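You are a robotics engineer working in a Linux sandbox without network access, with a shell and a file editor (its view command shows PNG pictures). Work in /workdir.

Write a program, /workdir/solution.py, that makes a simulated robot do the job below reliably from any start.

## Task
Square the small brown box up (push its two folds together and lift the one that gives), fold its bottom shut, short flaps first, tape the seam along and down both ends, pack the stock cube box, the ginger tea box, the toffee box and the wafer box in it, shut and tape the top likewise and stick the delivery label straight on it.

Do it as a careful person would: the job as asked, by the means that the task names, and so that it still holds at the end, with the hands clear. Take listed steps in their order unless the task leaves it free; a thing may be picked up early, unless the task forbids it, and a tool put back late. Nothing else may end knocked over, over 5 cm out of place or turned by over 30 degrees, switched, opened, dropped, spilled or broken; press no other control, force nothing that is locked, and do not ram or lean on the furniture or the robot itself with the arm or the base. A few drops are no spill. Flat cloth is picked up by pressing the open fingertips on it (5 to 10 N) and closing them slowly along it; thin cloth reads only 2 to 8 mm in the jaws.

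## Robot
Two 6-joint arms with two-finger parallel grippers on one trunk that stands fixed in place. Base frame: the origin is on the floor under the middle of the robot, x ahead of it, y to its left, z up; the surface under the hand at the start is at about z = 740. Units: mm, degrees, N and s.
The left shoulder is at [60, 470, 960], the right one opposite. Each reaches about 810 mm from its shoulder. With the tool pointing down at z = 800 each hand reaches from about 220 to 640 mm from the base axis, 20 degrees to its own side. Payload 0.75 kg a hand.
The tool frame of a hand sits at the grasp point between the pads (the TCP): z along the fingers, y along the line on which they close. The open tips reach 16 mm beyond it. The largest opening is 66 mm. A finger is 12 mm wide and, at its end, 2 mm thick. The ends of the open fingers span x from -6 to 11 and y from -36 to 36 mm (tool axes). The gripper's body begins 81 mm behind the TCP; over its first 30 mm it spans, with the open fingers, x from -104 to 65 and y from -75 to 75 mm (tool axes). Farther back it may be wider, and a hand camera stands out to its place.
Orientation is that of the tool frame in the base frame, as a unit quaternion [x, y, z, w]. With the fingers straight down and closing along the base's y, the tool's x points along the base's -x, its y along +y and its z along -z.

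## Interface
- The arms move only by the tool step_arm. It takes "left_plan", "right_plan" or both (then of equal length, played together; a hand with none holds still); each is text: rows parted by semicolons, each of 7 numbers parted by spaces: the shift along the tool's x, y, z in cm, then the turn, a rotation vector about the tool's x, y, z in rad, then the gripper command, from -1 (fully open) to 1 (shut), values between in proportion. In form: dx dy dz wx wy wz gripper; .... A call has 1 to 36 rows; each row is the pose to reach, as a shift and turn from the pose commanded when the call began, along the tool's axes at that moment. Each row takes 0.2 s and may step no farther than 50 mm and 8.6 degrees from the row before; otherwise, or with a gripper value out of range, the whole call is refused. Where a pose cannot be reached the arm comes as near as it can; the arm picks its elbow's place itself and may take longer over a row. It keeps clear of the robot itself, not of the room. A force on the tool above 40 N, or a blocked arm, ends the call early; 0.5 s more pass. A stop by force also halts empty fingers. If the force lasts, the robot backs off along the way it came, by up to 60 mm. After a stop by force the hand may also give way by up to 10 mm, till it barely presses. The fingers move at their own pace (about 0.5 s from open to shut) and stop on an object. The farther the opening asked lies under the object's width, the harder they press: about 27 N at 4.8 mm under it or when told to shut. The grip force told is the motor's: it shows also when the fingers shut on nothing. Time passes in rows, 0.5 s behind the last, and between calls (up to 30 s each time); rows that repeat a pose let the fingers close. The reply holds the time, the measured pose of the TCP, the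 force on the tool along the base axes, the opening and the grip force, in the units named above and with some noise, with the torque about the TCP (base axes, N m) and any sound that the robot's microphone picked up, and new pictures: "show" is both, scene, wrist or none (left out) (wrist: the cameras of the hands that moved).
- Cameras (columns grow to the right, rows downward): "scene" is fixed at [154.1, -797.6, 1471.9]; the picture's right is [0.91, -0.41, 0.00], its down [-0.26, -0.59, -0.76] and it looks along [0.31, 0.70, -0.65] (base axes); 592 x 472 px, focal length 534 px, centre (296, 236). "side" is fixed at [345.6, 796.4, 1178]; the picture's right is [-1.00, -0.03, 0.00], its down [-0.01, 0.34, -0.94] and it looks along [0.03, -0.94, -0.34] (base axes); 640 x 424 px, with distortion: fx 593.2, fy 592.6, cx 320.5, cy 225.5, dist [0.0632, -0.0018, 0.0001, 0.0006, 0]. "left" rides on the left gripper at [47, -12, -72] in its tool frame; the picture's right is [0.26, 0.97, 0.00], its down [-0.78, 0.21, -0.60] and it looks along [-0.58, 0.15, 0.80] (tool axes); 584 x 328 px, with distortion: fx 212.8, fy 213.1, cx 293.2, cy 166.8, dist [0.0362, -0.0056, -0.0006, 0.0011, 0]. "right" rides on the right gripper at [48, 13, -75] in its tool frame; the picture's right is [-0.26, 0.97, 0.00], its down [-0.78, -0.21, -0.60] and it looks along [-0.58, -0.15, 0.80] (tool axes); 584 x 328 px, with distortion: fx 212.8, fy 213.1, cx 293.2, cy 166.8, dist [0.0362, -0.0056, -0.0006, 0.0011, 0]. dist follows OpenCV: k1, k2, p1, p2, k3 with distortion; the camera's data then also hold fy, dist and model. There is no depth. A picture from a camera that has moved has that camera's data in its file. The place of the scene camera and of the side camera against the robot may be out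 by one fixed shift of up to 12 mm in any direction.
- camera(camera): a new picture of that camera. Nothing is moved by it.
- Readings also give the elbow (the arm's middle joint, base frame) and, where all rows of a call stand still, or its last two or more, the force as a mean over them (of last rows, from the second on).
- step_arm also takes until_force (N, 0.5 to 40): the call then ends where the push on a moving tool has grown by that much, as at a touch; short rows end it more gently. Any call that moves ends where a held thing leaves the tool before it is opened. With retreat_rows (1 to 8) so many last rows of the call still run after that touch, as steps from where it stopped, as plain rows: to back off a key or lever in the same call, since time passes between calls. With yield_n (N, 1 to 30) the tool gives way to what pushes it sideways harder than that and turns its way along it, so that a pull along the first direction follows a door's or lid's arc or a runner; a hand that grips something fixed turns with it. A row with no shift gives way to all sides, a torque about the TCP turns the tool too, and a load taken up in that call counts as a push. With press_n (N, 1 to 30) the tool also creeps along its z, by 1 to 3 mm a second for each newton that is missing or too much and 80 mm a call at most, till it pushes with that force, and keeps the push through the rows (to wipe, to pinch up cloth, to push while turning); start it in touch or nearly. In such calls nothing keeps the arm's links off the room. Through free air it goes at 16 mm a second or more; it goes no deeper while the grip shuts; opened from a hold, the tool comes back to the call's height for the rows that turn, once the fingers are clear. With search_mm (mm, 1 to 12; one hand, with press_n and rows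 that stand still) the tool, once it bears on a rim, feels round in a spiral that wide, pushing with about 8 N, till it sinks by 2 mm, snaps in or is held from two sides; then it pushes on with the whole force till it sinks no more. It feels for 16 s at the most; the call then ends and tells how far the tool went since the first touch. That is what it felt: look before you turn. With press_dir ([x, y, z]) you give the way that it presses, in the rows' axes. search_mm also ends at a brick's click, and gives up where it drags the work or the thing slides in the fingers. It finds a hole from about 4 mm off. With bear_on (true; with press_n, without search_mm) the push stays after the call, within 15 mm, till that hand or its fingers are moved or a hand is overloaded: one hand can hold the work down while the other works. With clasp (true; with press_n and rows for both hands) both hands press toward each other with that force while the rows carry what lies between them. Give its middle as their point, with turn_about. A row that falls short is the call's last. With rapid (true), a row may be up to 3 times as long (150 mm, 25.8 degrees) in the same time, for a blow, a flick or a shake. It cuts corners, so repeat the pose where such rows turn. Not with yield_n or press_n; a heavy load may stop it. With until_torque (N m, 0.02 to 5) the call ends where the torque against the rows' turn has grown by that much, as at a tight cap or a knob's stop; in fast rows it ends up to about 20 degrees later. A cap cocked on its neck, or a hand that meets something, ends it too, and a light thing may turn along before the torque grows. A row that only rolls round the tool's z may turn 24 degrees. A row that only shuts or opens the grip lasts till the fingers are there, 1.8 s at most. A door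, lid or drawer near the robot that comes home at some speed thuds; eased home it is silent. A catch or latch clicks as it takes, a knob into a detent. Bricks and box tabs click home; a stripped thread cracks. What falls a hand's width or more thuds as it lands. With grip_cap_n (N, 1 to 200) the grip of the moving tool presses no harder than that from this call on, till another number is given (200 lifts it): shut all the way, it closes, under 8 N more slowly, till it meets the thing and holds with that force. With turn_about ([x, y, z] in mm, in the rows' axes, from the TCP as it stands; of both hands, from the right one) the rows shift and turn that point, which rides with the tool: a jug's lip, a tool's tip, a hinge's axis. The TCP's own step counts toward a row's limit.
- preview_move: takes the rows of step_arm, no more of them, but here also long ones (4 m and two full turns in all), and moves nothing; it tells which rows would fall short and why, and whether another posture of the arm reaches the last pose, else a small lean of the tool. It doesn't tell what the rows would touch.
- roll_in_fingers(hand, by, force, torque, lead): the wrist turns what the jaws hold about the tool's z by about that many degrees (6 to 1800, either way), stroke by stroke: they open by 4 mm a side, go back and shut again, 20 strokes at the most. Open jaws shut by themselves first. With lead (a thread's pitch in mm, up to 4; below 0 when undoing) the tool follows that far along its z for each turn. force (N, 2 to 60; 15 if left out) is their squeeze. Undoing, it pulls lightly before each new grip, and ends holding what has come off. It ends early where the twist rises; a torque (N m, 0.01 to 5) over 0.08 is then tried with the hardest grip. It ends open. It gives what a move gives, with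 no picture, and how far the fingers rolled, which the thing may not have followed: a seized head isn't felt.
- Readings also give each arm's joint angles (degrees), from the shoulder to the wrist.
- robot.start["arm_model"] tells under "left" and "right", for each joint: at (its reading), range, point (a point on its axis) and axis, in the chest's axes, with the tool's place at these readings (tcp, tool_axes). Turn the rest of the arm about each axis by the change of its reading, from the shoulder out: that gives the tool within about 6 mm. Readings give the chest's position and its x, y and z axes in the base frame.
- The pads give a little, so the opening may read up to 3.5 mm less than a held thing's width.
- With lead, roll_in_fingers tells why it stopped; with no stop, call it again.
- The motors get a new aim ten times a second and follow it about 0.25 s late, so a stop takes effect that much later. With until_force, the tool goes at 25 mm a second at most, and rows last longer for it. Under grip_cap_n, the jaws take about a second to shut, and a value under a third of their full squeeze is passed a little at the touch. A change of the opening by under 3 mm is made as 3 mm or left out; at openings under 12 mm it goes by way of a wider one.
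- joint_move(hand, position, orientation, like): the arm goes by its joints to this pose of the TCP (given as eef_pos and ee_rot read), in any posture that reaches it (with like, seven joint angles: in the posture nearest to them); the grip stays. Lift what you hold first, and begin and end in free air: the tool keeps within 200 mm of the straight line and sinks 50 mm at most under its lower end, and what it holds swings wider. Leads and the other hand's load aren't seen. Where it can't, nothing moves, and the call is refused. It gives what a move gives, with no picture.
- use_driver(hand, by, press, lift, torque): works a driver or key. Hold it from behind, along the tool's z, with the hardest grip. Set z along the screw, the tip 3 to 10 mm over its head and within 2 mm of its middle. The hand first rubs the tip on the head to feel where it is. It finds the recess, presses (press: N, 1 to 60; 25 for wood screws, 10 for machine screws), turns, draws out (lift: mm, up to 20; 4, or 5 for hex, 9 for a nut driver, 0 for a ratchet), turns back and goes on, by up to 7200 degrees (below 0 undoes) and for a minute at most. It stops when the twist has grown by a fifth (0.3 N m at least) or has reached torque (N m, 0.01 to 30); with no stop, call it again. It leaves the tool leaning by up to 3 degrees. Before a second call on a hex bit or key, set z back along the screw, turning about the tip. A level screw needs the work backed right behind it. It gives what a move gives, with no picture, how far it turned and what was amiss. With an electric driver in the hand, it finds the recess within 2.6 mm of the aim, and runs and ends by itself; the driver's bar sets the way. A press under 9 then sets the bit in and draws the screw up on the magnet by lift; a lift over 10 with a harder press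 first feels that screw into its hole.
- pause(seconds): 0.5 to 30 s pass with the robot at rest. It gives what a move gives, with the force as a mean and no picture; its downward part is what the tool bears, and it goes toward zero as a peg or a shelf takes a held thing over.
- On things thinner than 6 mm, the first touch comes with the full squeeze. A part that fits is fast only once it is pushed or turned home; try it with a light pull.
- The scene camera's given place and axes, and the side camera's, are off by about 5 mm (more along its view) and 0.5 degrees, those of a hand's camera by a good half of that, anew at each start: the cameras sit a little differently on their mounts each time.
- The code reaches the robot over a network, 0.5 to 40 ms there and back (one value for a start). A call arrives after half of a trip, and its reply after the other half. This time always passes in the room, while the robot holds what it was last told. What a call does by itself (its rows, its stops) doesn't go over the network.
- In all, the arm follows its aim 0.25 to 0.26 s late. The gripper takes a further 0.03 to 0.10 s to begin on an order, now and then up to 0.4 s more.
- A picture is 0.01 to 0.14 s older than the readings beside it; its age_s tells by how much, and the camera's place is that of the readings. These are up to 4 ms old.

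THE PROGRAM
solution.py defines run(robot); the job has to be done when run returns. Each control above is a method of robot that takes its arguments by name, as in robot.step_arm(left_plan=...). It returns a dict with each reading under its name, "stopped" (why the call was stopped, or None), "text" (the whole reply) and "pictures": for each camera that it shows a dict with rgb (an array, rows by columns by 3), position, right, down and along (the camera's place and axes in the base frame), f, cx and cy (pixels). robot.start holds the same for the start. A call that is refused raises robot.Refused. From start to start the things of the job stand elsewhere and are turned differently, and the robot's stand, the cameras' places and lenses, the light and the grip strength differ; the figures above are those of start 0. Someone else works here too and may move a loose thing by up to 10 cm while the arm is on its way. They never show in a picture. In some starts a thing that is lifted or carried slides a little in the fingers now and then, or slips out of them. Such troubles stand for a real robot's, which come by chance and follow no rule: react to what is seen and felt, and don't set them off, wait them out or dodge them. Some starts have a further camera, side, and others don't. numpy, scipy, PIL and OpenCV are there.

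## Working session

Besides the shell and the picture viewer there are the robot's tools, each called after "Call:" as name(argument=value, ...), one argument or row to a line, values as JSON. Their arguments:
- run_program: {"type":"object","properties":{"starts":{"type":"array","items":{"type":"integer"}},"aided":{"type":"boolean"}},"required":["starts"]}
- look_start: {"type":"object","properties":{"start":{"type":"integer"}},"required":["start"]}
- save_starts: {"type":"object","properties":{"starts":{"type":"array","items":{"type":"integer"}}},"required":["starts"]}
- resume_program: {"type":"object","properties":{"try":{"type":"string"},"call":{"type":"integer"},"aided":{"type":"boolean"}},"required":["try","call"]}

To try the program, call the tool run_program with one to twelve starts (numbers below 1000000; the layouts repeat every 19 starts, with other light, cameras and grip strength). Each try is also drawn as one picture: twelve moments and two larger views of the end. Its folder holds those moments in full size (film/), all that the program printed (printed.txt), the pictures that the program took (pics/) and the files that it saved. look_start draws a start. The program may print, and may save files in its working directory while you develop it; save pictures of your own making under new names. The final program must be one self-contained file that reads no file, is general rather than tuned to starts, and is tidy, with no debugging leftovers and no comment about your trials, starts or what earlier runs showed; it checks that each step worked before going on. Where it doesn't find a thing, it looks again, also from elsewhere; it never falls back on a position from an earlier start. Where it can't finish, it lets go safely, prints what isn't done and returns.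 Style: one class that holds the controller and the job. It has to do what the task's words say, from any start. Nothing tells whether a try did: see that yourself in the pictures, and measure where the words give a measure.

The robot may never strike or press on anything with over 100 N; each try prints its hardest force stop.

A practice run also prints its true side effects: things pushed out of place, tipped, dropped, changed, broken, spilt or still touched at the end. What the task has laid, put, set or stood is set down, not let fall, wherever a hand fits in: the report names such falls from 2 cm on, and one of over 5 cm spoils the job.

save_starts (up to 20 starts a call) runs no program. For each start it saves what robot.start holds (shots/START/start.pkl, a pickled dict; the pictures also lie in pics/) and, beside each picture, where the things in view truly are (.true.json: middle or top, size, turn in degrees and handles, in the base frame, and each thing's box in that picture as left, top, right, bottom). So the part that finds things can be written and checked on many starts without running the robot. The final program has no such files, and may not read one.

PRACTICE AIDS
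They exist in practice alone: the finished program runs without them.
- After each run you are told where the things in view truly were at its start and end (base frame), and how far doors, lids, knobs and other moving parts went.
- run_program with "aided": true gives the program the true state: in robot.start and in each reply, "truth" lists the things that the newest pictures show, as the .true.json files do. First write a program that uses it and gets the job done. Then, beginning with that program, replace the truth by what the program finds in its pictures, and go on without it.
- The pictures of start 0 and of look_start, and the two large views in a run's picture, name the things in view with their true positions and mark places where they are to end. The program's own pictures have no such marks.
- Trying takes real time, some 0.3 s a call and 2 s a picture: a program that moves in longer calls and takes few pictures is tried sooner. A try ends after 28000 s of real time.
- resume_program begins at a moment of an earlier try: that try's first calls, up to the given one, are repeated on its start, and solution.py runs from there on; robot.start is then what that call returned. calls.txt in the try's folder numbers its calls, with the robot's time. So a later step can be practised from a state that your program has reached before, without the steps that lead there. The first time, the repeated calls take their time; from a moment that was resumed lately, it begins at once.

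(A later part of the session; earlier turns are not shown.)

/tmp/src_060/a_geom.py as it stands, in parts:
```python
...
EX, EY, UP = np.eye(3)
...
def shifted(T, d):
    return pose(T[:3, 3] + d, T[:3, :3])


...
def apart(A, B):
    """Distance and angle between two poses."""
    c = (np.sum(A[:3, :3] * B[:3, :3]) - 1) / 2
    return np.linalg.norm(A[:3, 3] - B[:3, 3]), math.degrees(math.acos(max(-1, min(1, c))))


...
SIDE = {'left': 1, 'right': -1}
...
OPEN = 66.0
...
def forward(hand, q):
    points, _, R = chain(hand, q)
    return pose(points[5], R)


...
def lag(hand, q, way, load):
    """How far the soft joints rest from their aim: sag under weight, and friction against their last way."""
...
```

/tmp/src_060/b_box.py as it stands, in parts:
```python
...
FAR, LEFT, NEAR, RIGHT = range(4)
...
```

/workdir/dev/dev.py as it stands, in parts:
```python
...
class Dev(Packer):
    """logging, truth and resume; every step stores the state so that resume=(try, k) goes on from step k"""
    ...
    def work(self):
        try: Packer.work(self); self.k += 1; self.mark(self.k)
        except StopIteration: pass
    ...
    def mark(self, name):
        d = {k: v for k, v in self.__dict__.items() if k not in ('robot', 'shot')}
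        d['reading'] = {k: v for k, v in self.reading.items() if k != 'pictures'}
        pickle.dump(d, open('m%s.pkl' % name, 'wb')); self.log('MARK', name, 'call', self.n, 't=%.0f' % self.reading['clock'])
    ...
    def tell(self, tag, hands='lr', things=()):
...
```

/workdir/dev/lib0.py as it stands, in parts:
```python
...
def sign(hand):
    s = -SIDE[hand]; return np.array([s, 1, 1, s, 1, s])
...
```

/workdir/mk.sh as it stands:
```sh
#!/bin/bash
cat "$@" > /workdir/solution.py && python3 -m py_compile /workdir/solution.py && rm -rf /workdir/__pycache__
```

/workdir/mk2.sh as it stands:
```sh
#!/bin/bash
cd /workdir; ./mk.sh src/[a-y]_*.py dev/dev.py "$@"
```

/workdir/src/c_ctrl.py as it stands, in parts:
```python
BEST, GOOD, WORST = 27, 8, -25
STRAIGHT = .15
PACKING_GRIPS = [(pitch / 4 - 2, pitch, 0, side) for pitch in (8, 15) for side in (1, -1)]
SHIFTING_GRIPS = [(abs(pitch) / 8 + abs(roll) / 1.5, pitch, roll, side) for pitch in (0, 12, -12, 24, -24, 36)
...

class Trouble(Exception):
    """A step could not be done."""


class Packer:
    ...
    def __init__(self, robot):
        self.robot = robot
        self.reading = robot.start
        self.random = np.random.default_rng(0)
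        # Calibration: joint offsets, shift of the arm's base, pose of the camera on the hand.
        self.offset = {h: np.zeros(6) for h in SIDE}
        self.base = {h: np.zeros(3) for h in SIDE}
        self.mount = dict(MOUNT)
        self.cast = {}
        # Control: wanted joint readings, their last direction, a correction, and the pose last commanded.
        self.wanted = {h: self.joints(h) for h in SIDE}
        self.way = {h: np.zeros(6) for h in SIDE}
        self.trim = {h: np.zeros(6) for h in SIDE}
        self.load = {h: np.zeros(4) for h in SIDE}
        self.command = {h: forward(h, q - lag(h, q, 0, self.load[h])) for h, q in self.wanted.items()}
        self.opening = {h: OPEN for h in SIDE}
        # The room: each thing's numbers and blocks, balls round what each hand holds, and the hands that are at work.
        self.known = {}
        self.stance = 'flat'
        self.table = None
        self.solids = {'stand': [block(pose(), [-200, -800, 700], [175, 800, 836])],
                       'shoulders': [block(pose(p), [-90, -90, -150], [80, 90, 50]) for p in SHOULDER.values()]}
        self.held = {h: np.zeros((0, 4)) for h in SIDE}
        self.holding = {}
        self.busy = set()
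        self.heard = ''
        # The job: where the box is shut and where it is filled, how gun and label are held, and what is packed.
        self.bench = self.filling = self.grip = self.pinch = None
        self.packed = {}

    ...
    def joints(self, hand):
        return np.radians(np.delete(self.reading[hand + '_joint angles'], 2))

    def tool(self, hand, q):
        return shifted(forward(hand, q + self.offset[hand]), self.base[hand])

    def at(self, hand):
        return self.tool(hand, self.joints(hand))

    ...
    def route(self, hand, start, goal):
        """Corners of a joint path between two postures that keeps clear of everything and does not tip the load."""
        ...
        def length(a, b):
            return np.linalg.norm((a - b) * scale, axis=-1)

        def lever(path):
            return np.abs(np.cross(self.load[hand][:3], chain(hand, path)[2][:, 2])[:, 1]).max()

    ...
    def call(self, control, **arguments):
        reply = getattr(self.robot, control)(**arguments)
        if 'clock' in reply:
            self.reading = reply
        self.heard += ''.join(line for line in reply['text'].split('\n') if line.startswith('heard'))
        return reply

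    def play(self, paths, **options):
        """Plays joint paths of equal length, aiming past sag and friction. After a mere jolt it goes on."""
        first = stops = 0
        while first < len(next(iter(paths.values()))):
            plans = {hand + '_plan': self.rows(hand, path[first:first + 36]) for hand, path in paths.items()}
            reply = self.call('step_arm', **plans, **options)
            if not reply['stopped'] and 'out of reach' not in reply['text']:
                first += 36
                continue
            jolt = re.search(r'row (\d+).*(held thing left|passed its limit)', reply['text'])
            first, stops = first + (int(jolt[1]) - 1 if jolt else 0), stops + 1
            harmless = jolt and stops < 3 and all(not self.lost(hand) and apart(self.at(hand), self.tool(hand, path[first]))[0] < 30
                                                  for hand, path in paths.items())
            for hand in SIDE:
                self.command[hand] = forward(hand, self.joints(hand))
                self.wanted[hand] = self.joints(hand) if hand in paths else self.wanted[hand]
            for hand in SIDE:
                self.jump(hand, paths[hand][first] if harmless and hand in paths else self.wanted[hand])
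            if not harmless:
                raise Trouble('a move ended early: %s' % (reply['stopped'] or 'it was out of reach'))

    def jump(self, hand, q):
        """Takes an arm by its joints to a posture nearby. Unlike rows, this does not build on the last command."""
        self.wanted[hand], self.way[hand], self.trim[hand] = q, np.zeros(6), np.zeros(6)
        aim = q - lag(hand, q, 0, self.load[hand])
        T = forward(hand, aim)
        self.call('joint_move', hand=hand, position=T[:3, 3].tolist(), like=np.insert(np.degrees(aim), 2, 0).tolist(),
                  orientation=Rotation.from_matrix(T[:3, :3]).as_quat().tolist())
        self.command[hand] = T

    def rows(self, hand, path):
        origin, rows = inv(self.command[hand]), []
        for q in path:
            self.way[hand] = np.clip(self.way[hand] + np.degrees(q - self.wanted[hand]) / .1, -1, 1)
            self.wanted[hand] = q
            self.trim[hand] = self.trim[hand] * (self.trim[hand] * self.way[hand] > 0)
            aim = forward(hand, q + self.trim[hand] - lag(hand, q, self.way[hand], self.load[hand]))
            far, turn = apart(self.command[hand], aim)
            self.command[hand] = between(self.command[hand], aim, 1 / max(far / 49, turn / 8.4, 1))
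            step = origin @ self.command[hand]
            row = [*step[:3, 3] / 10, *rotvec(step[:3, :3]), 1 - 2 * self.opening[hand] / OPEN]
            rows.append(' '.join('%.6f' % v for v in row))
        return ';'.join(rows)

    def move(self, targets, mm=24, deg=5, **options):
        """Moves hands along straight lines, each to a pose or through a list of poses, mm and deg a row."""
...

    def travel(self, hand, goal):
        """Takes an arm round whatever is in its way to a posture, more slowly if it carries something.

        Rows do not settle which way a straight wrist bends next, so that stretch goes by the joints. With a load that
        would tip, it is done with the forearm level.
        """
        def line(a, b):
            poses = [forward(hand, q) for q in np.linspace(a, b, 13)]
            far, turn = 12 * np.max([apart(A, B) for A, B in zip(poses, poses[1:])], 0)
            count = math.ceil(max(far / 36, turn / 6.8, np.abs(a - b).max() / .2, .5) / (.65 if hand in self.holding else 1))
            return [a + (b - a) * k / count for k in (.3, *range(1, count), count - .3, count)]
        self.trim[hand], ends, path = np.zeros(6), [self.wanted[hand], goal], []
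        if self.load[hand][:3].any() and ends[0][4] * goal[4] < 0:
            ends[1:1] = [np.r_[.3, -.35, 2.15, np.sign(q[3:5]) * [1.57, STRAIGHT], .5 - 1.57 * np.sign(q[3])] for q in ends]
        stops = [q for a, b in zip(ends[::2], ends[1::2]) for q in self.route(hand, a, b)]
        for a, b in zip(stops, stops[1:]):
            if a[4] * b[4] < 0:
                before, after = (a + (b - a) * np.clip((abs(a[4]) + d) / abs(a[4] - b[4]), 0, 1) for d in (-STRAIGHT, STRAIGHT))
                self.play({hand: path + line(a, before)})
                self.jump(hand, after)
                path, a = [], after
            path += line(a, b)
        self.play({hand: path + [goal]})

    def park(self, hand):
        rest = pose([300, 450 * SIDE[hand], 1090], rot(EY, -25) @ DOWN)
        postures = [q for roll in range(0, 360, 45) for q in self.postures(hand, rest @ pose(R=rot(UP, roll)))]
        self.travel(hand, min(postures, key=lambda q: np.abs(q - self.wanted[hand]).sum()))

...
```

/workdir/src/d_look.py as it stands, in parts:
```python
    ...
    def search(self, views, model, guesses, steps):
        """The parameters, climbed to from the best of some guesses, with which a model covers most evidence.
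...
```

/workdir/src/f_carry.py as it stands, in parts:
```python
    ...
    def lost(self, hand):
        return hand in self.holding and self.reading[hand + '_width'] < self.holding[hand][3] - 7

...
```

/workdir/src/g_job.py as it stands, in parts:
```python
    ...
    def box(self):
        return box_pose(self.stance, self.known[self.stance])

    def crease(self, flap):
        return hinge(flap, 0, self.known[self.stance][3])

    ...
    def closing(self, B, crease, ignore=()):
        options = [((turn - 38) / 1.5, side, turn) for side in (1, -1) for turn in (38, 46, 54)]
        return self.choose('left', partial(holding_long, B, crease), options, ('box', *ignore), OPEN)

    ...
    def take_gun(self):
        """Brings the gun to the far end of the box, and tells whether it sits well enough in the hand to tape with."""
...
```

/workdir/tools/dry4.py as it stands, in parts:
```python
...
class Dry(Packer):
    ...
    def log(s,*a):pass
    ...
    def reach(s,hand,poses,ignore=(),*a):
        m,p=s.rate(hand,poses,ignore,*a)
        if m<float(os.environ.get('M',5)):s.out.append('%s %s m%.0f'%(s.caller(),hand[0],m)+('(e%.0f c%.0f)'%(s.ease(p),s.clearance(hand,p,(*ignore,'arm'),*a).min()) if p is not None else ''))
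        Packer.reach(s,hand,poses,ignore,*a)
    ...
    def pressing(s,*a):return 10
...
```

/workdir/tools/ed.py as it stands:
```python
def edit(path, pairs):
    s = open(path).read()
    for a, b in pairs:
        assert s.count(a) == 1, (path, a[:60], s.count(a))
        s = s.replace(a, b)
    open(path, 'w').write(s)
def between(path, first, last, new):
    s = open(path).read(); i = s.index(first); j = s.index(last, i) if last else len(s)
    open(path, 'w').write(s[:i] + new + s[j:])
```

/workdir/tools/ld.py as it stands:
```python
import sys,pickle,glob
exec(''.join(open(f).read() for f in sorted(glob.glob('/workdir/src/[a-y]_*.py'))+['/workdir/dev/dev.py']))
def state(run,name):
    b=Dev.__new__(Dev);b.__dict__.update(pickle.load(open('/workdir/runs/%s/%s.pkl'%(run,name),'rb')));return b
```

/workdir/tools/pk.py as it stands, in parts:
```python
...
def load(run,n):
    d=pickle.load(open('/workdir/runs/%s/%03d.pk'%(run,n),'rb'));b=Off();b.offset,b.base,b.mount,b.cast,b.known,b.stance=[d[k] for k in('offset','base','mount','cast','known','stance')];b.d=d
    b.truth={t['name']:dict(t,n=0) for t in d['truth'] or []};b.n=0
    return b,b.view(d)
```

```bash
cd /workdir && cat src/b_see.py src/b_things.py; ls runs | tail -12; ./lg 061_start7 100 400 'fit|SAW' | tail -40 | cut -c1-260
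```

```text
# ------------------------------------------------------------------ pictures

# Colours as log(R / G) and log(B / G). Dark and white are greys, told apart by their brightness.
COLOURS = ['table', 'grey', 'card', 'tape', 'yellow', 'green', 'red', 'blue', 'dark', 'white', 'hidden']
SWATCHES = np.array([(0, -.15, .08), (1, 0, -.04), (1, .02, -.12), (2, .18, -.32), (2, .26, -.45), (3, .38, -.8),
                     (3, .38, -.6), (4, .17, -1), (4, .1, -.62), (5, -.45, -.6), (5, -.25, -.32), (6, .9, -.2),
                     (6, .45, -.1), (7, -.38, .38)], np.float32)


def chroma(rgb, blur=.8):
    logs = np.log(cv2.GaussianBlur(rgb, (0, 0), blur) + 12)
    return logs[..., ::2] - logs[..., 1:2]


def colour_cast(rgb):
    """A camera's cast, told by the card in one of its pictures."""
    away = chroma(rgb).reshape(-1, 2) - SWATCHES[3, 1:]
    return .7 * np.median(np.vstack([away[np.linalg.norm(away, axis=1) < .14], np.zeros((300, 2), np.float32)]), 0)


def classify(rgb, cast):
    """The colour of each pixel, as its place in COLOURS."""
    hues = chroma(rgb) - cast
    distances = ((hues[:, :, None] - SWATCHES[:, 1:]) ** 2).sum(-1)
    colours = SWATCHES[distances.argmin(-1), 0].astype(np.uint8)
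    light = cv2.GaussianBlur(rgb[..., 1], (0, 0), .8)
    table = np.median(np.append(light[(colours == 0) & (light > 70)], [130] * 500))
    colours[(colours < 2) & (light < .5 * table)] = COLOURS.index('dark')
    colours[(colours < 2) & (np.abs(hues - SWATCHES[1, 1:]).sum(-1) < .18) & (light > min(1.3 * table, 220))] = COLOURS.index('white')
    return colours


def evidence(view, look):
    """For each pixel 1, 0 or -1: it has a colour named in look before the slash, after it, or another."""
    if look not in view:
        own, doubtful = (np.isin(view['colours'], [COLOURS.index(name) for name in names.split()])
                         for names in (look + ' hidden').split('/'))
        own = cv2.morphologyEx(own.astype(np.uint8), cv2.MORPH_CLOSE, np.ones((11 if look.startswith('white') else 5,) * 2))
        if look != CARD:
            cv2.fillPoly(own, cv2.findContours(own, cv2.RETR_EXTERNAL, cv2.CHAIN_APPROX_SIMPLE)[0], 1)
        view[look] = np.where(own, 1, doubtful - 1).astype(np.float32)
    return view[look]


def project(view, camera, points):
    seen = (points - camera[:3, 3]) @ camera[:3, :3]
    return seen[:, :2] / np.maximum(seen[:, 2:], 15) * view['focus'] + view['centre']


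def rays(view, pixels):
    """Directions of pixels in the camera's frame."""
    return unit(np.concatenate([(pixels - view['centre']) / view['focus'], np.ones_like(pixels[..., :1])], -1))


def outline(view, pixels, groups):
    """The mask that convex shapes cover, and the corners round each. A group lists a shape's rows of pixels."""
    mask = np.zeros(view['colours'].shape, np.uint8)
    hulls = [group[cv2.convexHull(pixels[group].astype(np.float32), returnPoints=False)[:, 0]] for group in groups]
    for hull in hulls:
        cv2.fillConvexPoly(mask, np.rint(pixels[hull] * 8).astype(np.int32), 1, shift=3)
    return mask, hulls


def edges(view, look, pixels, groups, width):
    """Seeks the picture's edges across a model's outline.

    Gives A and b such that A @ pixels.ravel() - b are the distances to them, and the number of places sought.
    """
    mask, hulls = outline(view, pixels, groups)
    first, second = np.concatenate(hulls), np.concatenate([np.roll(hull, -1) for hull in hulls])
    counts = (np.linalg.norm(pixels[second] - pixels[first], axis=1) / 5).astype(int)
    share = np.concatenate([(np.arange(n) + .75) / (n + .5) for n in counts])[:, None]
    first, second = np.repeat(first, counts), np.repeat(second, counts)
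    points = pixels[first] * (1 - share) + pixels[second] * share
    normals = unit(pixels[second] - pixels[first]) @ [[0, -1], [1, 0]]

    def across(image, steps, order=0):
        return map_coordinates(image, (points[:, None] + steps[..., None] * normals[:, None]).T[::-1], order=order).T

    steps = np.arange(-width - 4., width + 5)
    profile = across(evidence(view, look), steps)
    sought = ~across(mask, np.array([2., 4.])).any(1) & (np.abs(profile[:, width + 2:width + 7]).min(1) > 0)
    step = np.lib.stride_tricks.sliding_window_view(profile, 8, 1) @ [1, 1, 1, 1, -1, -1, -1, -1]
    worth = np.where(step >= 6, np.cumsum(profile, 1)[:, 3:-4] - .5 * np.abs(steps[3:-4]), -999)
    found = steps[3:-4][worth.argmax(1)] + .5
    shades = np.stack([across(layer, found[:, None] + np.arange(-4., 5), 1) for layer in view['layers']], -1)
    slope = np.maximum((np.diff(shades, axis=1) * (shades[:, -2:-1] - shades[:, 1:2])).sum(-1), 1e-3) ** 3
    found += slope @ np.arange(-3.5, 4) / slope.sum(1)
    good = ~across(mask, np.array([2., 4.])).any(1) & (step.max(1, initial=0) >= 6)
    A = np.zeros((len(points), *pixels.shape))
    A[np.arange(len(A)), first], A[np.arange(len(A)), second] = normals * (1 - share), normals * share
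    return A[good].reshape(-1, pixels.size), ((points * normals).sum(1) + found)[good], (sought | good).sum()


def grown(mask, pixels):
    return cv2.dilate(mask.astype(np.uint8), cv2.getStructuringElement(cv2.MORPH_ELLIPSE, (2 * pixels + 1,) * 2)) > 0

# ------------------------------------------------------------------ the things
# A thing is known by a vector x that begins with its place on the table and its heading.
# Its model is a dict from looks (see evidence) to convex shapes, each given by its corners.

CARD = 'card tape/yellow green red blue'
GOODS = {'stock cube box': ('yellow', (75, 48, 30)), 'ginger tea box': ('green', (80, 52, 40)),
         'toffee box': ('red', (78, 50, 32)), 'wafer box': ('blue', (80, 54, 38))}
FACES = ([0, 1, 2], [0, 2, 1], [1, 2, 0])
GUN_HEIGHT, FEEDER_HEIGHT = 769, 815.3
ROLLER = np.array([141, -49, 0.])


def flat_model(x):
    """The flat carton about its middle: x from its left fold to its right one, y toward its top flaps."""
    sheets = [(-184, 7, -35, 12, 124), (-33, 12.5, 183, 12.5, 128), (-184, 1, 34, 1, 128), (36, 1, 184, 4, 124)]
    shapes = [apply(lying(x), [(u, s * half, z) for u, z in ((left, low), (right, high)) for s in (1, -1)])
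              for left, low, right, high, half in sheets]
    return {CARD: shapes + [corners(block(lying(x), [-183, -123, 4], [183, 123, 7]))]}


def flat_solids(x):
    return [block(lying(x), [-185, -128, 0], [185, 128, 13])]


def goods_solids(name, x):
    """One of the goods; x[3] tells on which face it lies."""
    half = np.array(GOODS[name][1])[FACES[round(x[3])]] / 2
    return [(lying(x, TABLE + half[2]), half)]


def goods_look(name):
    others = [colour for colour, _ in GOODS.values() if colour != GOODS[name][0]]
    return GOODS[name][0] + '/white ' + ' '.join(others)


def gun_model(G):
    """The tape gun: x from its handle to its roller, z along the axis of the roll."""
    def disc(radius, low, high):
        return apply(G, [(36 + radius * cos(a), 9.5 + radius * sin(a), z) for a in range(0, 360, 15) for z in (low, high)])
    handle = [(x, -18 + s * y, t * z) for x in (-152.5, -23) for y, z in ((11, 11), (7, 16))
              for s in (1, -1) for t in (1, -1)]
    return {'tape red/card white': [disc(54.3, -24, 24)], 'red/white': [disc(37, 25, 26), apply(G, handle)]}


def gun_balls(grip):
    """Balls that cover the gun, in the frame of a tool that holds it."""
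    balls = np.array([(35, 11, 0, 58), (95, -25, 0, 36), (135, -42, 0, 32), (-70, -18, 0, 22), (-105, -18, 0, 22),
                      (-138, -18, 0, 22)], float)
    return np.column_stack([apply(inv(grip), balls[:, :3]), balls[:, 3]])


def gun_solids(x):
    G = lying(x, GUN_HEIGHT)
    roll = [block(G @ pose([36, 10, 0], rot(UP, a)), [-50, -27, -29], [50, 27, 29]) for a in (0, 60, 120)]
    return roll + [block(G, [-154, -30, -29], [-20, -6, 16]), block(G, [80, -62, -29], [154, 10, 27])]


def label_solid(L):
    return block(L, [-57, -38, 0], [57, 38, 0])


def feeder_solids(x):
    return [block(lying(x, FEEDER_HEIGHT), [-33, -60, -75], [85, 60, -1]), label_solid(lying(x, FEEDER_HEIGHT))]


def leaflet_solids(x, depth=150):
    return [block(lying(x) @ pose(R=rot(EY, 25)), [0, -212, 0], [depth, 212, 300])]


def thing(solids, look, height, distance, slant, model=None, extras=()):
    """How to see a thing: at what height to aim, from how far, how slanted, and the spread of its further numbers."""
    return dict(solids=solids, look=look, height=height, distance=distance, slant=slant, spread=[40, 40, 20, *extras],
                model=model or (lambda x: {look: [corners(solid) for solid in solids(x)]}))


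THINGS = {
    'flat': thing(flat_solids, CARD, 750, (330, 450), (0, 35), flat_model),
    'tube': thing(partial(box_solids, 'tube'), CARD, 820, (340, 480), (25, 55), extras=[20, 2, 2, 2, 2]),
    'inverted': thing(partial(box_solids, 'inverted'), CARD, 870, (380, 480), (45, 65), extras=[4, 3, 3, 3, 3]),
    'upright': thing(partial(box_solids, 'upright'), CARD, 820, (340, 460), (40, 60), extras=[1, 3, 3, 3, 3]),
    'tape gun': thing(gun_solids, 'tape/', 780, (200, 290), (0, 30), lambda x: gun_model(lying(x, GUN_HEIGHT))),
    'feeder': thing(feeder_solids, 'white/', FEEDER_HEIGHT, (180, 280), (0, 40),
                    lambda x: {'white/': [corners(feeder_solids(x)[1])]}),
    'label': thing(lambda x: [label_solid(lying(x, BOX_HEIGHT['upright'] + TOP + 1))], 'white/', 846, (190, 290), (0, 45)),
    'leaflet': thing(leaflet_solids, 'white/', 800, (400, 500), (20, 60),
                     lambda x: {'white/card tape grey': [corners(leaflet_solids(x, 0)[0])]}),
    **{name: thing(partial(goods_solids, name), goods_look(name), 765, (190, 290), (0, 30), extras=[.01])
       for name in GOODS}}
STANCES = ('flat', 'tube', 'inverted', 'upright')
056_start1
057_start1
058_start1
059_start1
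059_start7
060_start21
060_start25
060_start27
060_start30
060_start35
060_start7
061_start7
100 shut/fold_in:1575 L [357 -139 925] e[1 -1 6] F[-5 10 4] fbf 89 rbf 90
101 shut/fold_in:1576 L [342 92 1075] e[2 -2 -4] F[4 -3 0] fbf 42 rbf 84 small [368 -57 866] y160 t90
102 see/travel:1115 R [151 -259 1117] e[1 0 2] F[0 2 4] ftf 1
104 reach/travel:944 R [161 -142 1450] e[0 -1 0] F[-1 -3 -2]
105 travel/jump:927 R [136 -88 1433] e[-1 -5 2] F[-2 -3 -2]
106 reach/travel:944 R [350 -224 1042] e[-1 0 4] F[-2 -4 -2]
107 shut/fold:1543 R [350 -224 1006] e[-1 -1 3] F[0 2 2]
108 shut/fold:1544 R [374 -161 936] e[2 2 9] F[2 2 6] bbf 88 btf -1 fbf 36 lw 90 rbf 90 small [368 -51 866] y159 t90
109 reach/travel:944 L [330 -80 1018] e[0 1 -4] F[-2 5 -1]
110 seal/shut:1592 L [327 -112 936] e[5 -9 41] F[2 -2 21] bbf 90 fbf 90
111 seal/shut:1594 R [353 -220 1027] e[0 0 0] F[0 0 -3]
112 see/travel:1115 R [242 -312 1085] e[1 1 2] F[2 1 3]
114 see/travel:1115 R [475 -444 943] e[0 0 1] F[-5 -1 -1]
116 reach/travel:944 R [475 -484 885] e[0 0 1] F[0 0 1] w43.9
117 reach/travel:944 R [479 -500 877] e[0 0 2] F[0 0 2] w43.9
119 reach/travel:944 R [479 -500 877] e[0 -1 2] F[1 1 2] w43.9
120 take_gun/take:1224 R [479 -500 810] e[0 0 2] F[1 0 2] w43.9
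121 take/settle:1225 R [480 -500 808] e[1 -1 0] F[1 -1 2] w43.9
123 take_gun/take:1227 R [479 -500 765] e[0 -1 0] F[0 -1 2] w43.9
124 take/jaws:1228 R [480 -500 765] e[1 -1 0] F[-1 0 4] w21.8 g22
125 tape/take_gun:1622 R [420 -559 828] e[0 0 1] F[-4 3 -2] w21.8 red t [453 -540 834] y29 t65
126 tape/take_gun:1622 R [421 -562 885] e[-2 0 -2] F[-1 1 -7] w21.8 red t [455 -546 890] y33 t79
127 reach/travel:944 R [486 -289 1117] e[-1 0 -3] F[4 -1 -5] w21.8 red t [450 -279 1141] y134 t75
128 reach/travel:944 R [478 -314 1152] e[1 1 -1] F[5 0 -2] w21.8 red t [468 -315 1108] y105 t91
129 reach/travel:944 R [477 -317 1150] e[1 0 -1] F[5 0 -2] w21.8 red t [468 -318 1107] y104 t91
TROUBLE 130 shut and tape its bottom Refused('it found no way there; nothing moved') ['seal:1691', 'tape:1640', 'take_gun:1623', 'reach:944', 'travel:927', 'jump:874', 'call:1845', 'call:842', 'call:68', '_answer:54']
132 see/travel:1115 R [478 -318 1151] e[1 1 -1] F[2 0 0]
133 travel/jump:927 R [493 -376 1145] e[1 0 -3] F[0 0 0]
134 see/travel:1115 R [486 -442 911] e[1 0 4] F[-4 -1 -1] red t [449 -403 769] y20 t0
136 reach/travel:944 R [422 -428 880] e[3 0 4] F[4 0 0] w43.9
138 reach/travel:944 R [422 -428 880] e[3 -1 4] F[0 1 -1] w43.9
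139 take_gun/take:1224 R [422 -427 812] e[3 1 4] F[1 0 2] w43.9
140 take/settle:1225 R [419 -427 807] e[0 0 0] F[1 1 2] w43.9
142 take_gun/take:1227 R [417 -429 765] e[-2 -1 -1] F[0 0 1] w43.9
143 take/jaws:1228 R [417 -429 765] e[-2 -1 -1] F[-1 0 3] w22.1 g22
144 take_gun:1622 R [461 -493 886] e[0 -3 -2] F[0 0 -6] w21.8 red t [497 -473 890] y36 t80
145 reach/travel:944 R [408 -408 1077] e[0 0 -2] F[1 0 -7] w21.8 red t [370 -392 1099] y128 t72
146 reach/travel:944 R [477 -317 1151] e[0 1 -1] F[1 2 -5] w21.8 red t [471 -315 1104] y95 t96
```

```bash
cd /workdir && sed -n '/def route/,/def call/p;/def travel/,/def park/p' /tmp/src_060/c_ctrl.py | head -90; grep -h "commanded" runs/060_*/log.txt | cut -c1-330 | sort | uniq | head -12
```

```text
    def route(self, hand, goal, ignore=()):
        """Corners of a joint path to the goal posture that keeps clear of everything and does not tip the load."""
        start, scale = self.wanted[hand], np.array([500, 500, 400, 200, 250, 120])
        ends = np.array([start, goal])
        at_ends = self.clearance(hand, ends, ignore)

        def length(a, b):
            return np.linalg.norm((a - b) * scale, axis=-1)

        def lever(path):
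            return np.abs(np.cross(self.load[hand][:3], chain(hand, path)[2][:, 2])[:, 1]).max()

        def free(a, b):
            path = np.linspace(a, b, int(length(a, b) / 12) + 2)
            straight = path[np.abs(path[:, 4]) < .17, 3]
            if len(straight) and np.ptp(straight) > .5 or lever(path) > lever(ends) + 4:
                return False
            needed = np.minimum((at_ends - 2 + .15 * length(path[:, None], ends)).min(1), 22)
            return (self.clearance(hand, path, ignore) >= needed).all()

        if free(start, goal):
            return [start, goal]
        trees = [[[start]], [[goal]]]
        for attempt in range(1200):
            mine, theirs = trees[attempt % 2], trees[1 - attempt % 2]
            branch = mine[self.random.integers(len(mine))]
            new = branch[-1] + self.random.uniform(0, .4) * (theirs[0][0] - branch[-1])
            new = new + (self.random.normal(size=6) - [0, 1, .5, 0, 0, 0]) * self.random.uniform(20, 110) / scale
            new = np.clip(new, np.maximum(JOINT_LOW, [-1, -.9, .5, -9, -9, -9]), np.minimum(JOINT_HIGH, [1.8, 9, 2.7, 9, 9, 9]))
            if abs(new[4]) < .2 or not free(branch[-1], new):
                continue
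            mine.append(branch + [new])
            nearest = min(theirs, key=lambda b: length(b[-1], new) * self.random.uniform(.6, 1))
            if free(new, nearest[-1]):
                corners = (mine[-1] + nearest[::-1])[::1 - 2 * (attempt % 2)]
                short = [0]
                while short[-1] < len(corners) - 1:
                    short.append(next(k for k in range(len(corners) - 1, short[-1], -1)
                                      if k == short[-1] + 1 or free(corners[short[-1]], corners[k])))
                return [corners[k] for k in short]
        raise Trouble('the %s arm has no free way' % hand)

    # -------------------------------------------------------------- moving

    def call(self, control, **arguments):
    def travel(self, hand, goal, ignore=()):
        """Takes an arm round whatever is in its way to a posture, more slowly if it carries something."""
        self.trim[hand] = np.zeros(6)
        stops, path, pace = self.route(hand, goal, ignore), [], .65 if hand in self.holding else 1
        for a, b in zip(stops, stops[1:]):
            poses = [forward(hand, q) for q in np.linspace(a, b, 13)]
            far, turn = 12 * np.max([apart(A, B) for A, B in zip(poses, poses[1:])], 0)
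            count = math.ceil(max(far / 36, turn / 6.8, np.abs(a - b).max() / .2, .5) / pace)
            path += [a + (b - a) * k / count for k in (.3, *range(1, count), count - .3, count)]
        self.play({hand: path + [goal]})

    def park(self, hand):
> 182 stopped in row 11 (right hand): the force on the tool passed its limit at 46 N (the readings are from after the stop); the commanded pose is now the measured one
> 193 stopped in row 36 (right hand): the arm was blocked; the commanded pose is now the measured one
> 196 stopped in row 5 (right hand): the arm was blocked; the commanded pose is now the measured one
> 198 stopped in row 6 (right hand): the arm was blocked (hand on something outside); the commanded pose is now the measured one
> 200 stopped in row 7 (right hand): the arm was blocked; the commanded pose is now the measured one
> 251 stopped in row 6 (right hand): the arm was blocked; the commanded pose is now the measured one
> 254 stopped in row 6 (right hand): the arm was blocked; the commanded pose is now the measured one
> 384 stopped in row 2 (left hand): the held thing left the tool; the commanded pose is now the measured one
> 538 stopped in row 17 (right hand): the force on the tool passed its limit at 43 N (the readings are from after the stop); the commanded pose is now the measured one
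> 56 stopped in row 7 (left hand): the held thing left the tool; the commanded pose is now the measured one
TROUBLE 182 square the box Trouble('a move ended early: stopped in row 11 (right hand): the force on the tool passed its limit at 46 N (the readings are from after the stop); the commanded pose is now the measured one') ['square:1369', 'make_room:1364', 'move:881', 'play:1790', 'play:850']
TROUBLE 193 shut and tape its bottom Trouble('a move ended early: stopped in row 36 (right hand): the arm was blocked; the commanded pose is now the measured one') ['seal:1614', 'tape:1570', 'put_back:1207', 'put:1191', 'reach:906', 'travel:892', 'play:1790', 'play:850']
```

```bash
cd /workdir && cat tools/ed.py && cat > /tmp/e.py <<'EOF'
exec(open('tools/ed.py').read())
edit('src/c_ctrl.py', [
("STRAIGHT = .15\n", ""),
('''class Trouble''', '''def crossing(a, b):
    """The corners of a joint path from a to b. Where the wrist comes straight, no other joint moves."""
    if a[4] * b[4] >= 0:
        return [a, b]
    straight = a + (b - a) * a[4] / (a[4] - b[4])
    return [a, *[straight + np.sign(a[4]) * bend * np.eye(6)[4] for bend in (.16, .035, -.095, -.16)], b]


class Trouble'''),
('''            path = np.linspace(a, b, int(length(a, b) / 12) + 2)
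            if (np.abs(path[:, 4]) < STRAIGHT).sum() > 20 or lever(path) > max(lever(ends) + 1, 16):
                return False
''', '''            path = np.vstack([np.linspace(c, d, int(length(c, d) / 12) + 2) for c, d in itertools.pairwise(crossing(a, b))])
            if lever(path) > max(lever(ends) + 1, 16):
                return False
'''),
("""        self.opening = {h: OPEN for h in SIDE}
""", """        self.opening = {h: OPEN for h in SIDE}
        self.adrift = set()
"""),
("1 - 2 * self.opening[hand] / OPEN]", "1 if hand in self.holding else 1 - 2 * self.opening[hand] / OPEN]"),
])
between('src/c_ctrl.py', '    def play(', '    def rows(', '''    def play(self, paths, **options):
        """Plays joint paths of equal length, aiming past sag and friction. After a mere jolt it goes on."""
        first = stops = 0
        while first < len(next(iter(paths.values()))):
            plans = {hand + '_plan': self.rows(hand, path[first:first + 36]) for hand, path in paths.items()}
            reply = self.call('step_arm', **plans, **options)
            astray = 'out of reach' in reply['text'] or any(np.abs(self.joints(h) - self.wanted[h]).max() > 1.2 for h in paths)
            if not reply['stopped'] and not astray:
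                first += 36
                continue
            jolt = re.search(r'row (\\d+).*(held thing left|passed its limit)', reply['text'])
            first, stops = first + (int(jolt[1]) - 1 if jolt else 0), stops + 1
            harmless = jolt and stops < 3 and all(not self.lost(hand) and apart(self.at(hand), self.tool(hand, path[first]))[0] < 30
                                                  for hand, path in paths.items())
            for hand in paths:
                q = self.wanted[hand] = self.joints(hand)
                self.command[hand] = forward(hand, q - .5 * lag(hand, q, 0, self.load[hand]))
                self.anchor(hand)
            if not harmless:
                raise Trouble('a move ended early: %s' % (reply['stopped'] or 'the arm could not follow'))

    def anchor(self, hand):
        """Rows build on the last command, which a stop leaves in doubt: this sets it outright, where the robot allows it."""
        aim = self.wanted[hand] - lag(hand, self.wanted[hand], 0, self.load[hand])
        T = forward(hand, aim)
        try:
            self.call('joint_move', hand=hand, position=T[:3, 3].tolist(), like=np.insert(np.degrees(aim), 2, 0).tolist(),
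                      orientation=Rotation.from_matrix(T[:3, :3]).as_quat().tolist())
            self.command[hand], self.way[hand], self.trim[hand] = T, np.zeros(6), np.zeros(6)
            self.adrift.discard(hand)
        except self.robot.Refused:
            self.adrift.add(hand)

''')
between('src/c_ctrl.py', '    def travel(', '    def park(', '''    def travel(self, hand, goal):
        """Takes an arm round whatever is in its way to a posture, more slowly if it carries something.

        With a load that would tip, the wrist changes sides where the forearm is level.
        """
        self.trim[hand], ends, path = np.zeros(6), [self.wanted[hand], goal], []
        if self.load[hand][:3].any() and ends[0][4] * goal[4] < 0:
            ends[1:1] = [np.r_[.3, -.35, 2.15, np.sign(q[3:5]) * [1.57, .2], .5 - 1.57 * np.sign(q[3])] for q in ends]
        stops = [q for a, b in zip(ends[::2], ends[1::2]) for q in self.route(hand, a, b)]
        for a, b in [leg for pair in itertools.pairwise(stops) for leg in itertools.pairwise(crossing(*pair))]:
            poses = [forward(hand, q) for q in np.linspace(a, b, 13)]
            far, turn = 12 * np.max([apart(*pair) for pair in itertools.pairwise(poses)], 0)
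            count = math.ceil(max(far / 36, turn / 6.8, np.abs(a - b).max() / .2, .5) / (.65 if hand in self.holding else 1))
            shares = (.3, *range(1, count), count - .3) if np.delete(a - b, 4).any() else ()
            path += [a + (b - a) * k / count for k in (*shares, count)]
        self.play({hand: path + [goal]})
        if hand in self.adrift:
            self.anchor(hand)

''')
EOF
python3 /tmp/e.py; python3 --version; grep -n "def rows" -A3 src/c_ctrl.py; grep -n "def park" -B2 -A2 src/c_ctrl.py; cat runs/061_start7/printed.txt | head
```

```text
def edit(path, pairs):
    s = open(path).read()
    for a, b in pairs:
        assert s.count(a) == 1, (path, a[:60], s.count(a))
        s = s.replace(a, b)
    open(path, 'w').write(s)
def between(path, first, last, new):
    s = open(path).read(); i = s.index(first); j = s.index(last, i) if last else len(s)
    open(path, 'w').write(s[:i] + new + s[j:])
Python 3.13.15
262:    def rows(self, hand, path):
263-        origin, rows = inv(self.command[hand]), []
264-        for q in path:
265-            self.way[hand] = np.clip(self.way[hand] + np.degrees(q - self.wanted[hand]) / .1, -1, 1)
309-            self.anchor(hand)
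310-
311:    def park(self, hand):
312-        rest = pose([300, 450 * SIDE[hand], 1090], rot(EY, -25) @ DOWN)
313-        postures = [q for roll in range(0, 360, 45) for q in self.postures(hand, rest @ pose(R=rot(UP, roll)))]
Could not shut and tape its bottom: it found no way there; nothing moved.
Traceback (most recent call last):
  File "solution.py", line 1928, in run
    b.take_gun()
    ~~~~~~~~~~^^
  File "solution.py", line 1623, in take_gun
```

```bash
cd /workdir && grep -l "held thing" runs/060_*/log.txt; ./lg 060_start35 54 62 'fit|SAW' | cut -c1-200;  ./lg 060_start27 383 392 'fit|SAW' | cut -c1-200
```

```text
runs/060_start27/log.txt
runs/060_start35/log.txt
54 lift_goods/take:1180 L [406 94 775] e[-2 -1 -3] F[0 0 2]
55 take/jaws:1181 L [406 94 774] e[-2 -1 -4] F[1 -1 6] w51.4 g6
56 shift_goods/lift_goods:1223 L [406 94 852] e[-2 -1 -36] F[0 -1 1] w29.2
> 56 stopped in row 7 (left hand): the held thing left the tool
TROUBLE 56 square the box Trouble('stopped in row 7 (left hand): the held thing left the tool
58 reach/travel:906 L [409 93 899] e[1 -2 11] F[0 0 -3] w2.2
59 put_back/put:1194 L [412 91 819] e[4 -4 16] F[1 -1 2]
60 put/settle:1195 L [408 95 803] e[0 0 0] F[1 -1 2]
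61 put_back/put:1196 L [411 92 795] e[3 -3 17] F[-4 5 20] ginge [419 92 760] y-2 t0
62 put/jaws:1198 L [410 84 796] e[2 -11 18] F[0 -6 23] w65.2 g0 ginge [420 116 759] y-2 t0
383 put/settle:1195 L [267 2 807] e[-1 1 -2] F[0 -1 2] w48.3 toffe [270 1 756] y14 t0
384 shift_goods/put:1196 L [266 2 798] e[-1 1 32] F[0 1 0] w20.5
> 384 stopped in row 2 (left hand): the held thing left the tool
TROUBLE 384 pack the third of the goods Trouble('stopped in row 2 (left hand): the held thing left the tool
386 reach/travel:906 L [403 78 893] e[2 -2 13] F[-1 2 -3]
387 put_back/put:1194 L [406 76 810] e[4 -4 15] F[2 -1 2]
388 put/settle:1195 L [402 81 795] e[1 1 0] F[1 -1 2]
389 put_back/put:1196 L [402 80 769] e[1 0 -1] F[1 -1 1]
390 put/jaws:1198 L [402 80 767] e[1 0 -3] F[1 -2 1] g0
391 put_back/put:1199 L [404 78 890] e[3 -2 10] F[-1 0 -3]
392 park/travel:897 L [299 453 1092] e[-1 3 2] F[3 0 2]
```

```bash
cd /workdir && ./lg 060_start35 40 110 'fit|SAW' | grep " R \[" | sed -n '1,2p;4,9p' | cut -c1-140; echo;  ./lg 060_start21 175 200 'fit|SAW' | cut -c1-160 | head -24
```

```text
40 tour/travel:1128 R [296 -252 916] e[0 0 -1] F[-2 -3 1]
41 tour/travel:1128 R [322 -257 907] e[-1 0 -2] F[-3 -3 0]
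44 tour/travel:1128 R [357 -514 919] e[-1 1 -2] F[-1 0 2]
46 see/travel:1077 R [357 -424 987] e[0 0 -2] F[3 -2 0]
65 park/travel:897 R [304 -450 1085] e[4 0 -5] F[2 1 1]
66 see/travel:1077 R [366 -338 1062] e[4 -2 -4] F[-3 -2 -1]
101 see/travel:1077 R [366 -305 1056] e[4 -2 -4] F[-4 -3 -2]
104 reach/travel:906 R [414 -410 824] e[-2 0 -6] F[1 1 2]
```

```bash
cd /workdir && sed -n '/def play/,/def rows/p' /tmp/src_060/c_ctrl.py
```

```text
    def play(self, paths, **options):
        """Plays joint paths of equal length, aiming past sag and friction."""
        first = 0
        while first < len(next(iter(paths.values()))):
            plans = {hand + '_plan': self.rows(hand, path[first:first + 36]) for hand, path in paths.items()}
            reply = self.call('step_arm', **plans, **options)
            if not reply['stopped'] and 'out of reach' not in reply['text']:
                first += 36
                continue
            for hand in paths:
                self.wanted[hand], self.way[hand], self.trim[hand] = self.joints(hand), np.zeros(6), np.zeros(6)
                self.command[hand] = forward(hand, self.wanted[hand])
            row = re.search(r'row (\d+).*held thing left', reply['text'])
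            if not row or self.holding.keys() & paths.keys():
                raise Trouble('a move ended early: %s' % (reply['stopped'] or 'it was out of reach'))
            first += int(row[1])

    def rows(self, hand, path):
```

```bash
cd /workdir && cat > exp/e41.py <<'EOF'
def run(robot):
    b = Dev(robot, resume=('060_start7', 3), last=3, once=True)
    b.adrift = set()
    b.work()
    if b.holding: return
    b.busy.clear()
    hold, _ = b.closing(b.box(), b.crease(LEFT))
    b.opening['left'] = OPEN
    b.reach('left', hold, ('box',))
    b.move({'left': hold[1:]}, mm=7)
    b.busy = {'left'}
    b.park('right')
    b.tell('before', 'lr')
    try:
        b.move({'right': shifted(b.aim('right'), 60 * UP)}, mm=4, until_force=.5)
    except Trouble as e:
        b.log('T', e)
    b.call('pause', seconds=1); b.tell('after', 'lr')
    b.anchor('left'); b.tell('anchored %s' % b.adrift, 'lr')
    b.take_gun()
    b.anchor('right'); b.tell('anchored %s' % b.adrift, 'lr')
    b.mark('far')
    for k in range(12):
        b.call('pause', seconds=15)
        b.log('   J', np.round(np.degrees(b.joints('right') - b.wanted['right']), 1), np.round(np.degrees(b.joints('left') - b.wanted['left']), 1))
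        if b.pressing('right', UP) > 25: break
EOF
grep -n "jump" dev/dev.py tools/dry4.py; sed -n 1,200p tools/dry4.py | grep -n "joint_move" ; (time python3 tools/dry4.py 7 1) 2>&1 | tail -8 | cut -c1-200; ./mk2.sh exp/e41.py
```

```text
7 t1034 n320 p64 cpu16 | 
1 t1014 n318 p64 cpu17 | 

real	0m17.863s
user	0m33.734s
sys	0m0.243s
```

Call:
resume_program(
  try="060_start7",
  call=75,
  aided=true,
)

```text
start 7: the program ran to its end; ended at 740 s after 124 calls; force stops 0; side effects: order carton back bottom is still touched; order carton front bottom is still touched; order gun is still touched; picture: runs/062_start7/film.png
truly, at the start (base frame, mm): small brown box middle [319.0, -153.0, 742.0], turned -80.0 degrees; stock cube box middle [330.0, 60.0, 755.0], turned -93.0 degrees; small brown box inside top [275.0, -161.0, 818.0], turned -80.0 degrees; ginger tea box middle [304.0, 259.0, 760.0], turned 74.0 degrees; toffee box middle [448.0, 64.0, 756.0], turned -40.0 degrees; wafer box middle [456.0, 219.0, 759.0], turned 21.0 degrees; delivery label middle [598.0, 136.0, 815.0], turned -113.0 degrees; small brown box left wall middle [313.0, -118.0, 748.0], turned to 2.0 degrees (shut 90.0, open 0.0); small brown box left top flap middle [397.0, -103.0, 748.0], turned to 0.0 degrees (shut 90.0, open 0.0); small brown box left bottom flap middle [229.0, -133.0, 748.0], turned to 0.0 degrees (shut 90.0, open 0.0); small brown box front top flap middle [407.0, -137.0, 742.0], turned to 0.0 degrees (shut 90.0, open 0.0); small brown box front bottom flap middle [232.0, -169.0, 742.0], turned to 0.0 degrees (shut 90.0, open 0.0); small brown box back wall middle [346.0, -300.0, 751.0], turned to 178.0 degrees (shut 90.0, open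 0.0); small brown box back top flap middle [433.0, -285.0, 751.0], turned to 0.0 degrees (shut 90.0, open 0.0); label feeder middle [622.0, 126.0, 777.0], turned -113.0 degrees; small brown box back bottom flap middle [258.0, -316.0, 751.0], turned to 0.0 degrees (shut 90.0, open 0.0)
truly, at the end (base frame, mm): small brown box middle [364.0, -52.0, 866.0], turned 160.0 degrees; stock cube box middle [331.0, 55.0, 755.0], turned -93.0 degrees; ginger tea box middle [304.0, 259.0, 760.0], turned 74.0 degrees; toffee box middle [448.0, 64.0, 756.0], turned -40.0 degrees; wafer box middle [456.0, 219.0, 759.0], turned 21.0 degrees; delivery label middle [598.0, 136.0, 815.0], turned -113.0 degrees; small brown box front bottom flap middle [351.0, -88.0, 917.0], turned to 90.3 degrees (shut 90.0, open 0.0); small brown box back bottom flap middle [324.0, -161.0, 917.0], turned to 90.3 degrees (shut 90.0, open 0.0); small brown box right bottom flap middle [268.0, -99.0, 913.0], turned to 90.0 degrees (shut 90.0, open 0.0); red tape gun middle [602.0, -221.0, 986.0], turned 151.0 degrees; small brown box left bottom flap middle [406.0, -150.0, 913.0], turned to 90.0 degrees (shut 90.0, open 0.0); small brown box right wall middle [232.0, -85.0, 866.0], turned to 89.9 degrees (shut 90.0, open 0.0); small brown box left wall middle [442.0, -163.0, 866.0], turned to 89.9 degrees (shut 90.0, open 0.0); small brown box front top flap middle [364.0, -53.0, 778.0], turned to 0.6 degrees (shut 90.0, open 0.0); small brown box right top flap middle [232.0, -85.0, 782.0], turned to 0.0 degrees (shut 90.0, open 0.0); small brown box left top flap middle [442.0, -163.0, 782.0], turned to 0.0 degrees (shut 90.0, open 0.0)
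truly, parts that move: small brown box left wall turns from 90 (shut) to 0 (open) degrees: 2 at the start, 2 to 90 on the way, 89.9 at the end; small brown box left top flap turns from 90 (shut) to 0 (open) degrees: 0 at the start, 0 to 0 on the way, 0 at the end; small brown box left bottom flap turns from 90 (shut) to 0 (open) degrees: 0 at the start, 0 to 128 on the way, 90 at the end; small brown box front top flap turns from 90 (shut) to 0 (open) degrees: 0 at the start, 0 to 2 on the way, 0.6 at the end; small brown box front bottom flap turns from 90 (shut) to 0 (open) degrees: 0 at the start, -1.6 to 90.3 on the way, 90.3 at the end; small brown box back wall turns from 90 (shut) to 0 (open) degrees: 178 at the start, 90 to 178 on the way, 90 at the end; small brown box back top flap turns from 90 (shut) to 0 (open) degrees: 0 at the start, -2 to 1.5 on the way, 1 at the end; small brown box back bottom flap turns from 90 (shut) to 0 (open) degrees: 0 at the start, -1.9 to 90.3 on the way, 90.3 at the end
Could not shut and tape its bottom: the tape has gaps.
```

```bash
cd /workdir && ./lt 062_start7 125 160 'travel|fit' | cut -c1-200; grep -E "before|after|anchor|^T |^J|> " runs/062_start7/log.txt | tail -24 | cut -c1-230
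```

```text
130 tape/roll:1634 F[0 0 -2] w21.8 phi 143 t89 [134 -12 17] fk [134 -1 11] box [2 -5 0]
131 roll_on/roll:1634 F[12 -2 -6] w22.8 phi 137 t90 [128 -15 0] fk [121 -3 6] box [2 -5 0] < rip
132 roll_on/roll:1634 F[4 -1 -8] w23.4 phi 134 t90 [126 -13 29] fk [117 -1 42] box [2 -5 0] < rip
133 tape/roll:1634 F[5 1 -3] w21.8 phi 113 t95 [100 6 67] fk [104 -1 70] box [2 -5 0]
134 tape/roll:1634 F[5 0 4] w22.1 phi 105 t94 [42 4 67] fk [50 5 69] box [2 -5 0] < rip, rip
135 seal/tape:1657 L [401 -75 935] F[2 -3 20] red t [456 -168 1060] y128 t97
136 tape/roll:1634 F[5 2 3] w22.4 phi 106 t94 [-103 6 67] fk [-92 4 67] box [2 -5 0] < snap, rip
137 tape/roll:1634 F[3 -3 -4] w22.1 phi 57 t103 [-135 10 54] fk [-128 0 60] box [2 -5 0]
138 tape/roll:1634 F[2 -4 -3] w22.1 phi 19 t92 [-126 4 45] fk [-129 0 55] box [2 -5 0]
139 roll_on/roll:1634 F[-6 6 -6] w23.4 phi 25 t93 [-126 0 27] fk [-118 2 48] box [2 -5 0] < rip
140 roll_on/roll:1634 F[-4 2 -2] w24.1 phi 27 t94 [-126 0 -14] fk [-113 2 15] box [2 -5 0] < rip
141 tape/roll:1634 F[-4 6 -2] w23.8 phi 66 t95 [-147 -4 -11] fk [-120 2 4] box [2 -5 0]
142 tape/roll:1634 F[-6 6 -1] w24.1 phi 70 t95 [-149 -7 -7] fk [-119 4 6] box [2 -5 0]
143 tape/roll:1634 F[-6 6 0] w24.4 phi 71 t94 [-148 -11 -5] fk [-116 5 7] box [2 -5 0]
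144 tape/roll:1634 F[0 1 -6] w24.4 phi 67 t93 [-184 -13 27] fk [-152 -2 43] box [2 -5 0]
145 seal/tape:1668 L [428 10 1009] F[7 -6 1] < snap
150 put_back/put:1247 F[2 -2 -1] w22.1 red t [412 -473 769] y20 t0
151 put/settle:1248 F[1 0 -5] w21.8
152 put_back/put:1249 F[-4 0 -1] w21.8 red t [510 -474 769] y20 t0
153 put/jaws:1251 F[-2 -1 1] w43.9 g0
154 put_back/put:1252 F[-1 0 -2] w43.9
HUE 1 [34 36 37 36 38 35] [-9 -9 -13 -13 -13 -12]
HUE 0 [-3 -1 -2 -1 -2 -2 -2 -2 -2 -1 -2 26 33 41 49 57 62] [-4 -7 -11 -6 -6 -9 -7 -7 -10 -12 -4 -17 -19 -23 -21 -27 -30]
HUE 0 [-1 -2 -1 -1 -1 -2 -2 -2 -1 0] [-4 -16 -7 -6 -11 -10 -7 -9 1 -1]
TROUBLE 160 shut and tape its bottom Trouble('the tape has gaps') ['seal:1699']
> 139 heard: rip
> 140 heard: rip
> 146 heard: snap
165 before t=499 | L [322 -107 935] e[6 -8 40] F[2 -2 19] w66.0 | R [299 -448 1090] e[-1 2 -0] F[3 -0 2] w66.0 |
> 166 stopped in row 2 (right hand): the force on the tool changed by as much as was asked; the commanded pose now lies on the row's line, as far along as the tool got
167 move/anchor:917 t=500 | R [299 -449 1092] e[0 -0 0] F[1 1 -0] w66.0 |
T a move ended early: stopped in row 2 (right hand): the force on the tool changed by as much as was asked; the commanded pose now lies on the row's line, as far along as the tool got
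168 after t=502 | L [322 -107 935] e[6 -8 40] F[-1 1 5] w66.0 | R [299 -449 1092] e[0 -0 0] F[0 -0 0] w66.0 |
169 anchor:882 t=503 | L [322 -107 935] e[6 -8 41] F[2 -2 12] w66.0 |
169 anchored set() t=503 | L [322 -107 935] e[6 -8 41] F[2 -2 12] w66.0 | R [299 -449 1092] e[0 -0 0] F[1 0 -1] w66.0 |
187 anchor:882 t=554 | R [624 -222 1024] e[-0 -1 1] F[-5 -1 -5] w21.8 |
187 anchored set() t=554 | L [321 -107 935] e[5 -8 40] F[2 -4 15] w66.0 | R [624 -222 1024] e[-0 -1 1] F[-5 -1 -5] w21.8 |
J [-0.1 -0.1 0. -0.1 -0.2 -0.4] [-0. -2.6 -1.2 0.9 -0.9 -0.1]
J [-0.1 -0.1 0. -0.1 -0.2 -0.4] [-0. -2.6 -1.2 0.9 -0.9 -0.1]
J [-0.1 -0.1 0. -0.1 -0.2 -0.4] [-0. -2.7 -1.2 0.9 -0.9 -0.1]
J [-0.1 -0.1 0. -0.1 -0.2 -0.4] [-0. -2.7 -1.2 0.9 -0.9 -0.1]
J [-0.1 -0.1 0. -0.1 -0.2 -0.4] [-0. -2.7 -1.2 0.9 -0.9 -0.1]
J [-0.1 -0.1 0. -0.1 -0.2 -0.4] [-0. -2.7 -1.2 0.9 -0.9 -0.1]
J [-0.1 -0.1 -0.1 -0.1 -0.2 -0.4] [-0. -2.7 -1.2 0.9 -0.9 -0.1]
J [-0.1 -0.1 -0.1 -0.1 -0.2 -0.4] [-0. -2.7 -1.2 0.9 -0.9 -0.1]
J [-0.1 -0.1 -0.1 -0.1 -0.2 -0.4] [-0. -2.7 -1.2 0.9 -0.9 -0.1]
J [-0.1 -0.1 -0.1 -0.1 -0.2 -0.4] [-0. -2.7 -1.2 0.9 -0.9 -0.1]
J [-0.1 -0.1 -0.1 -0.1 -0.2 -0.4] [-0. -2.7 -1.2 0.9 -0.9 -0.1]
J [-0.1 -0.1 -0.1 -0.1 -0.2 -0.4] [-0. -2.7 -1.2 0.9 -0.9 -0.1]
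```

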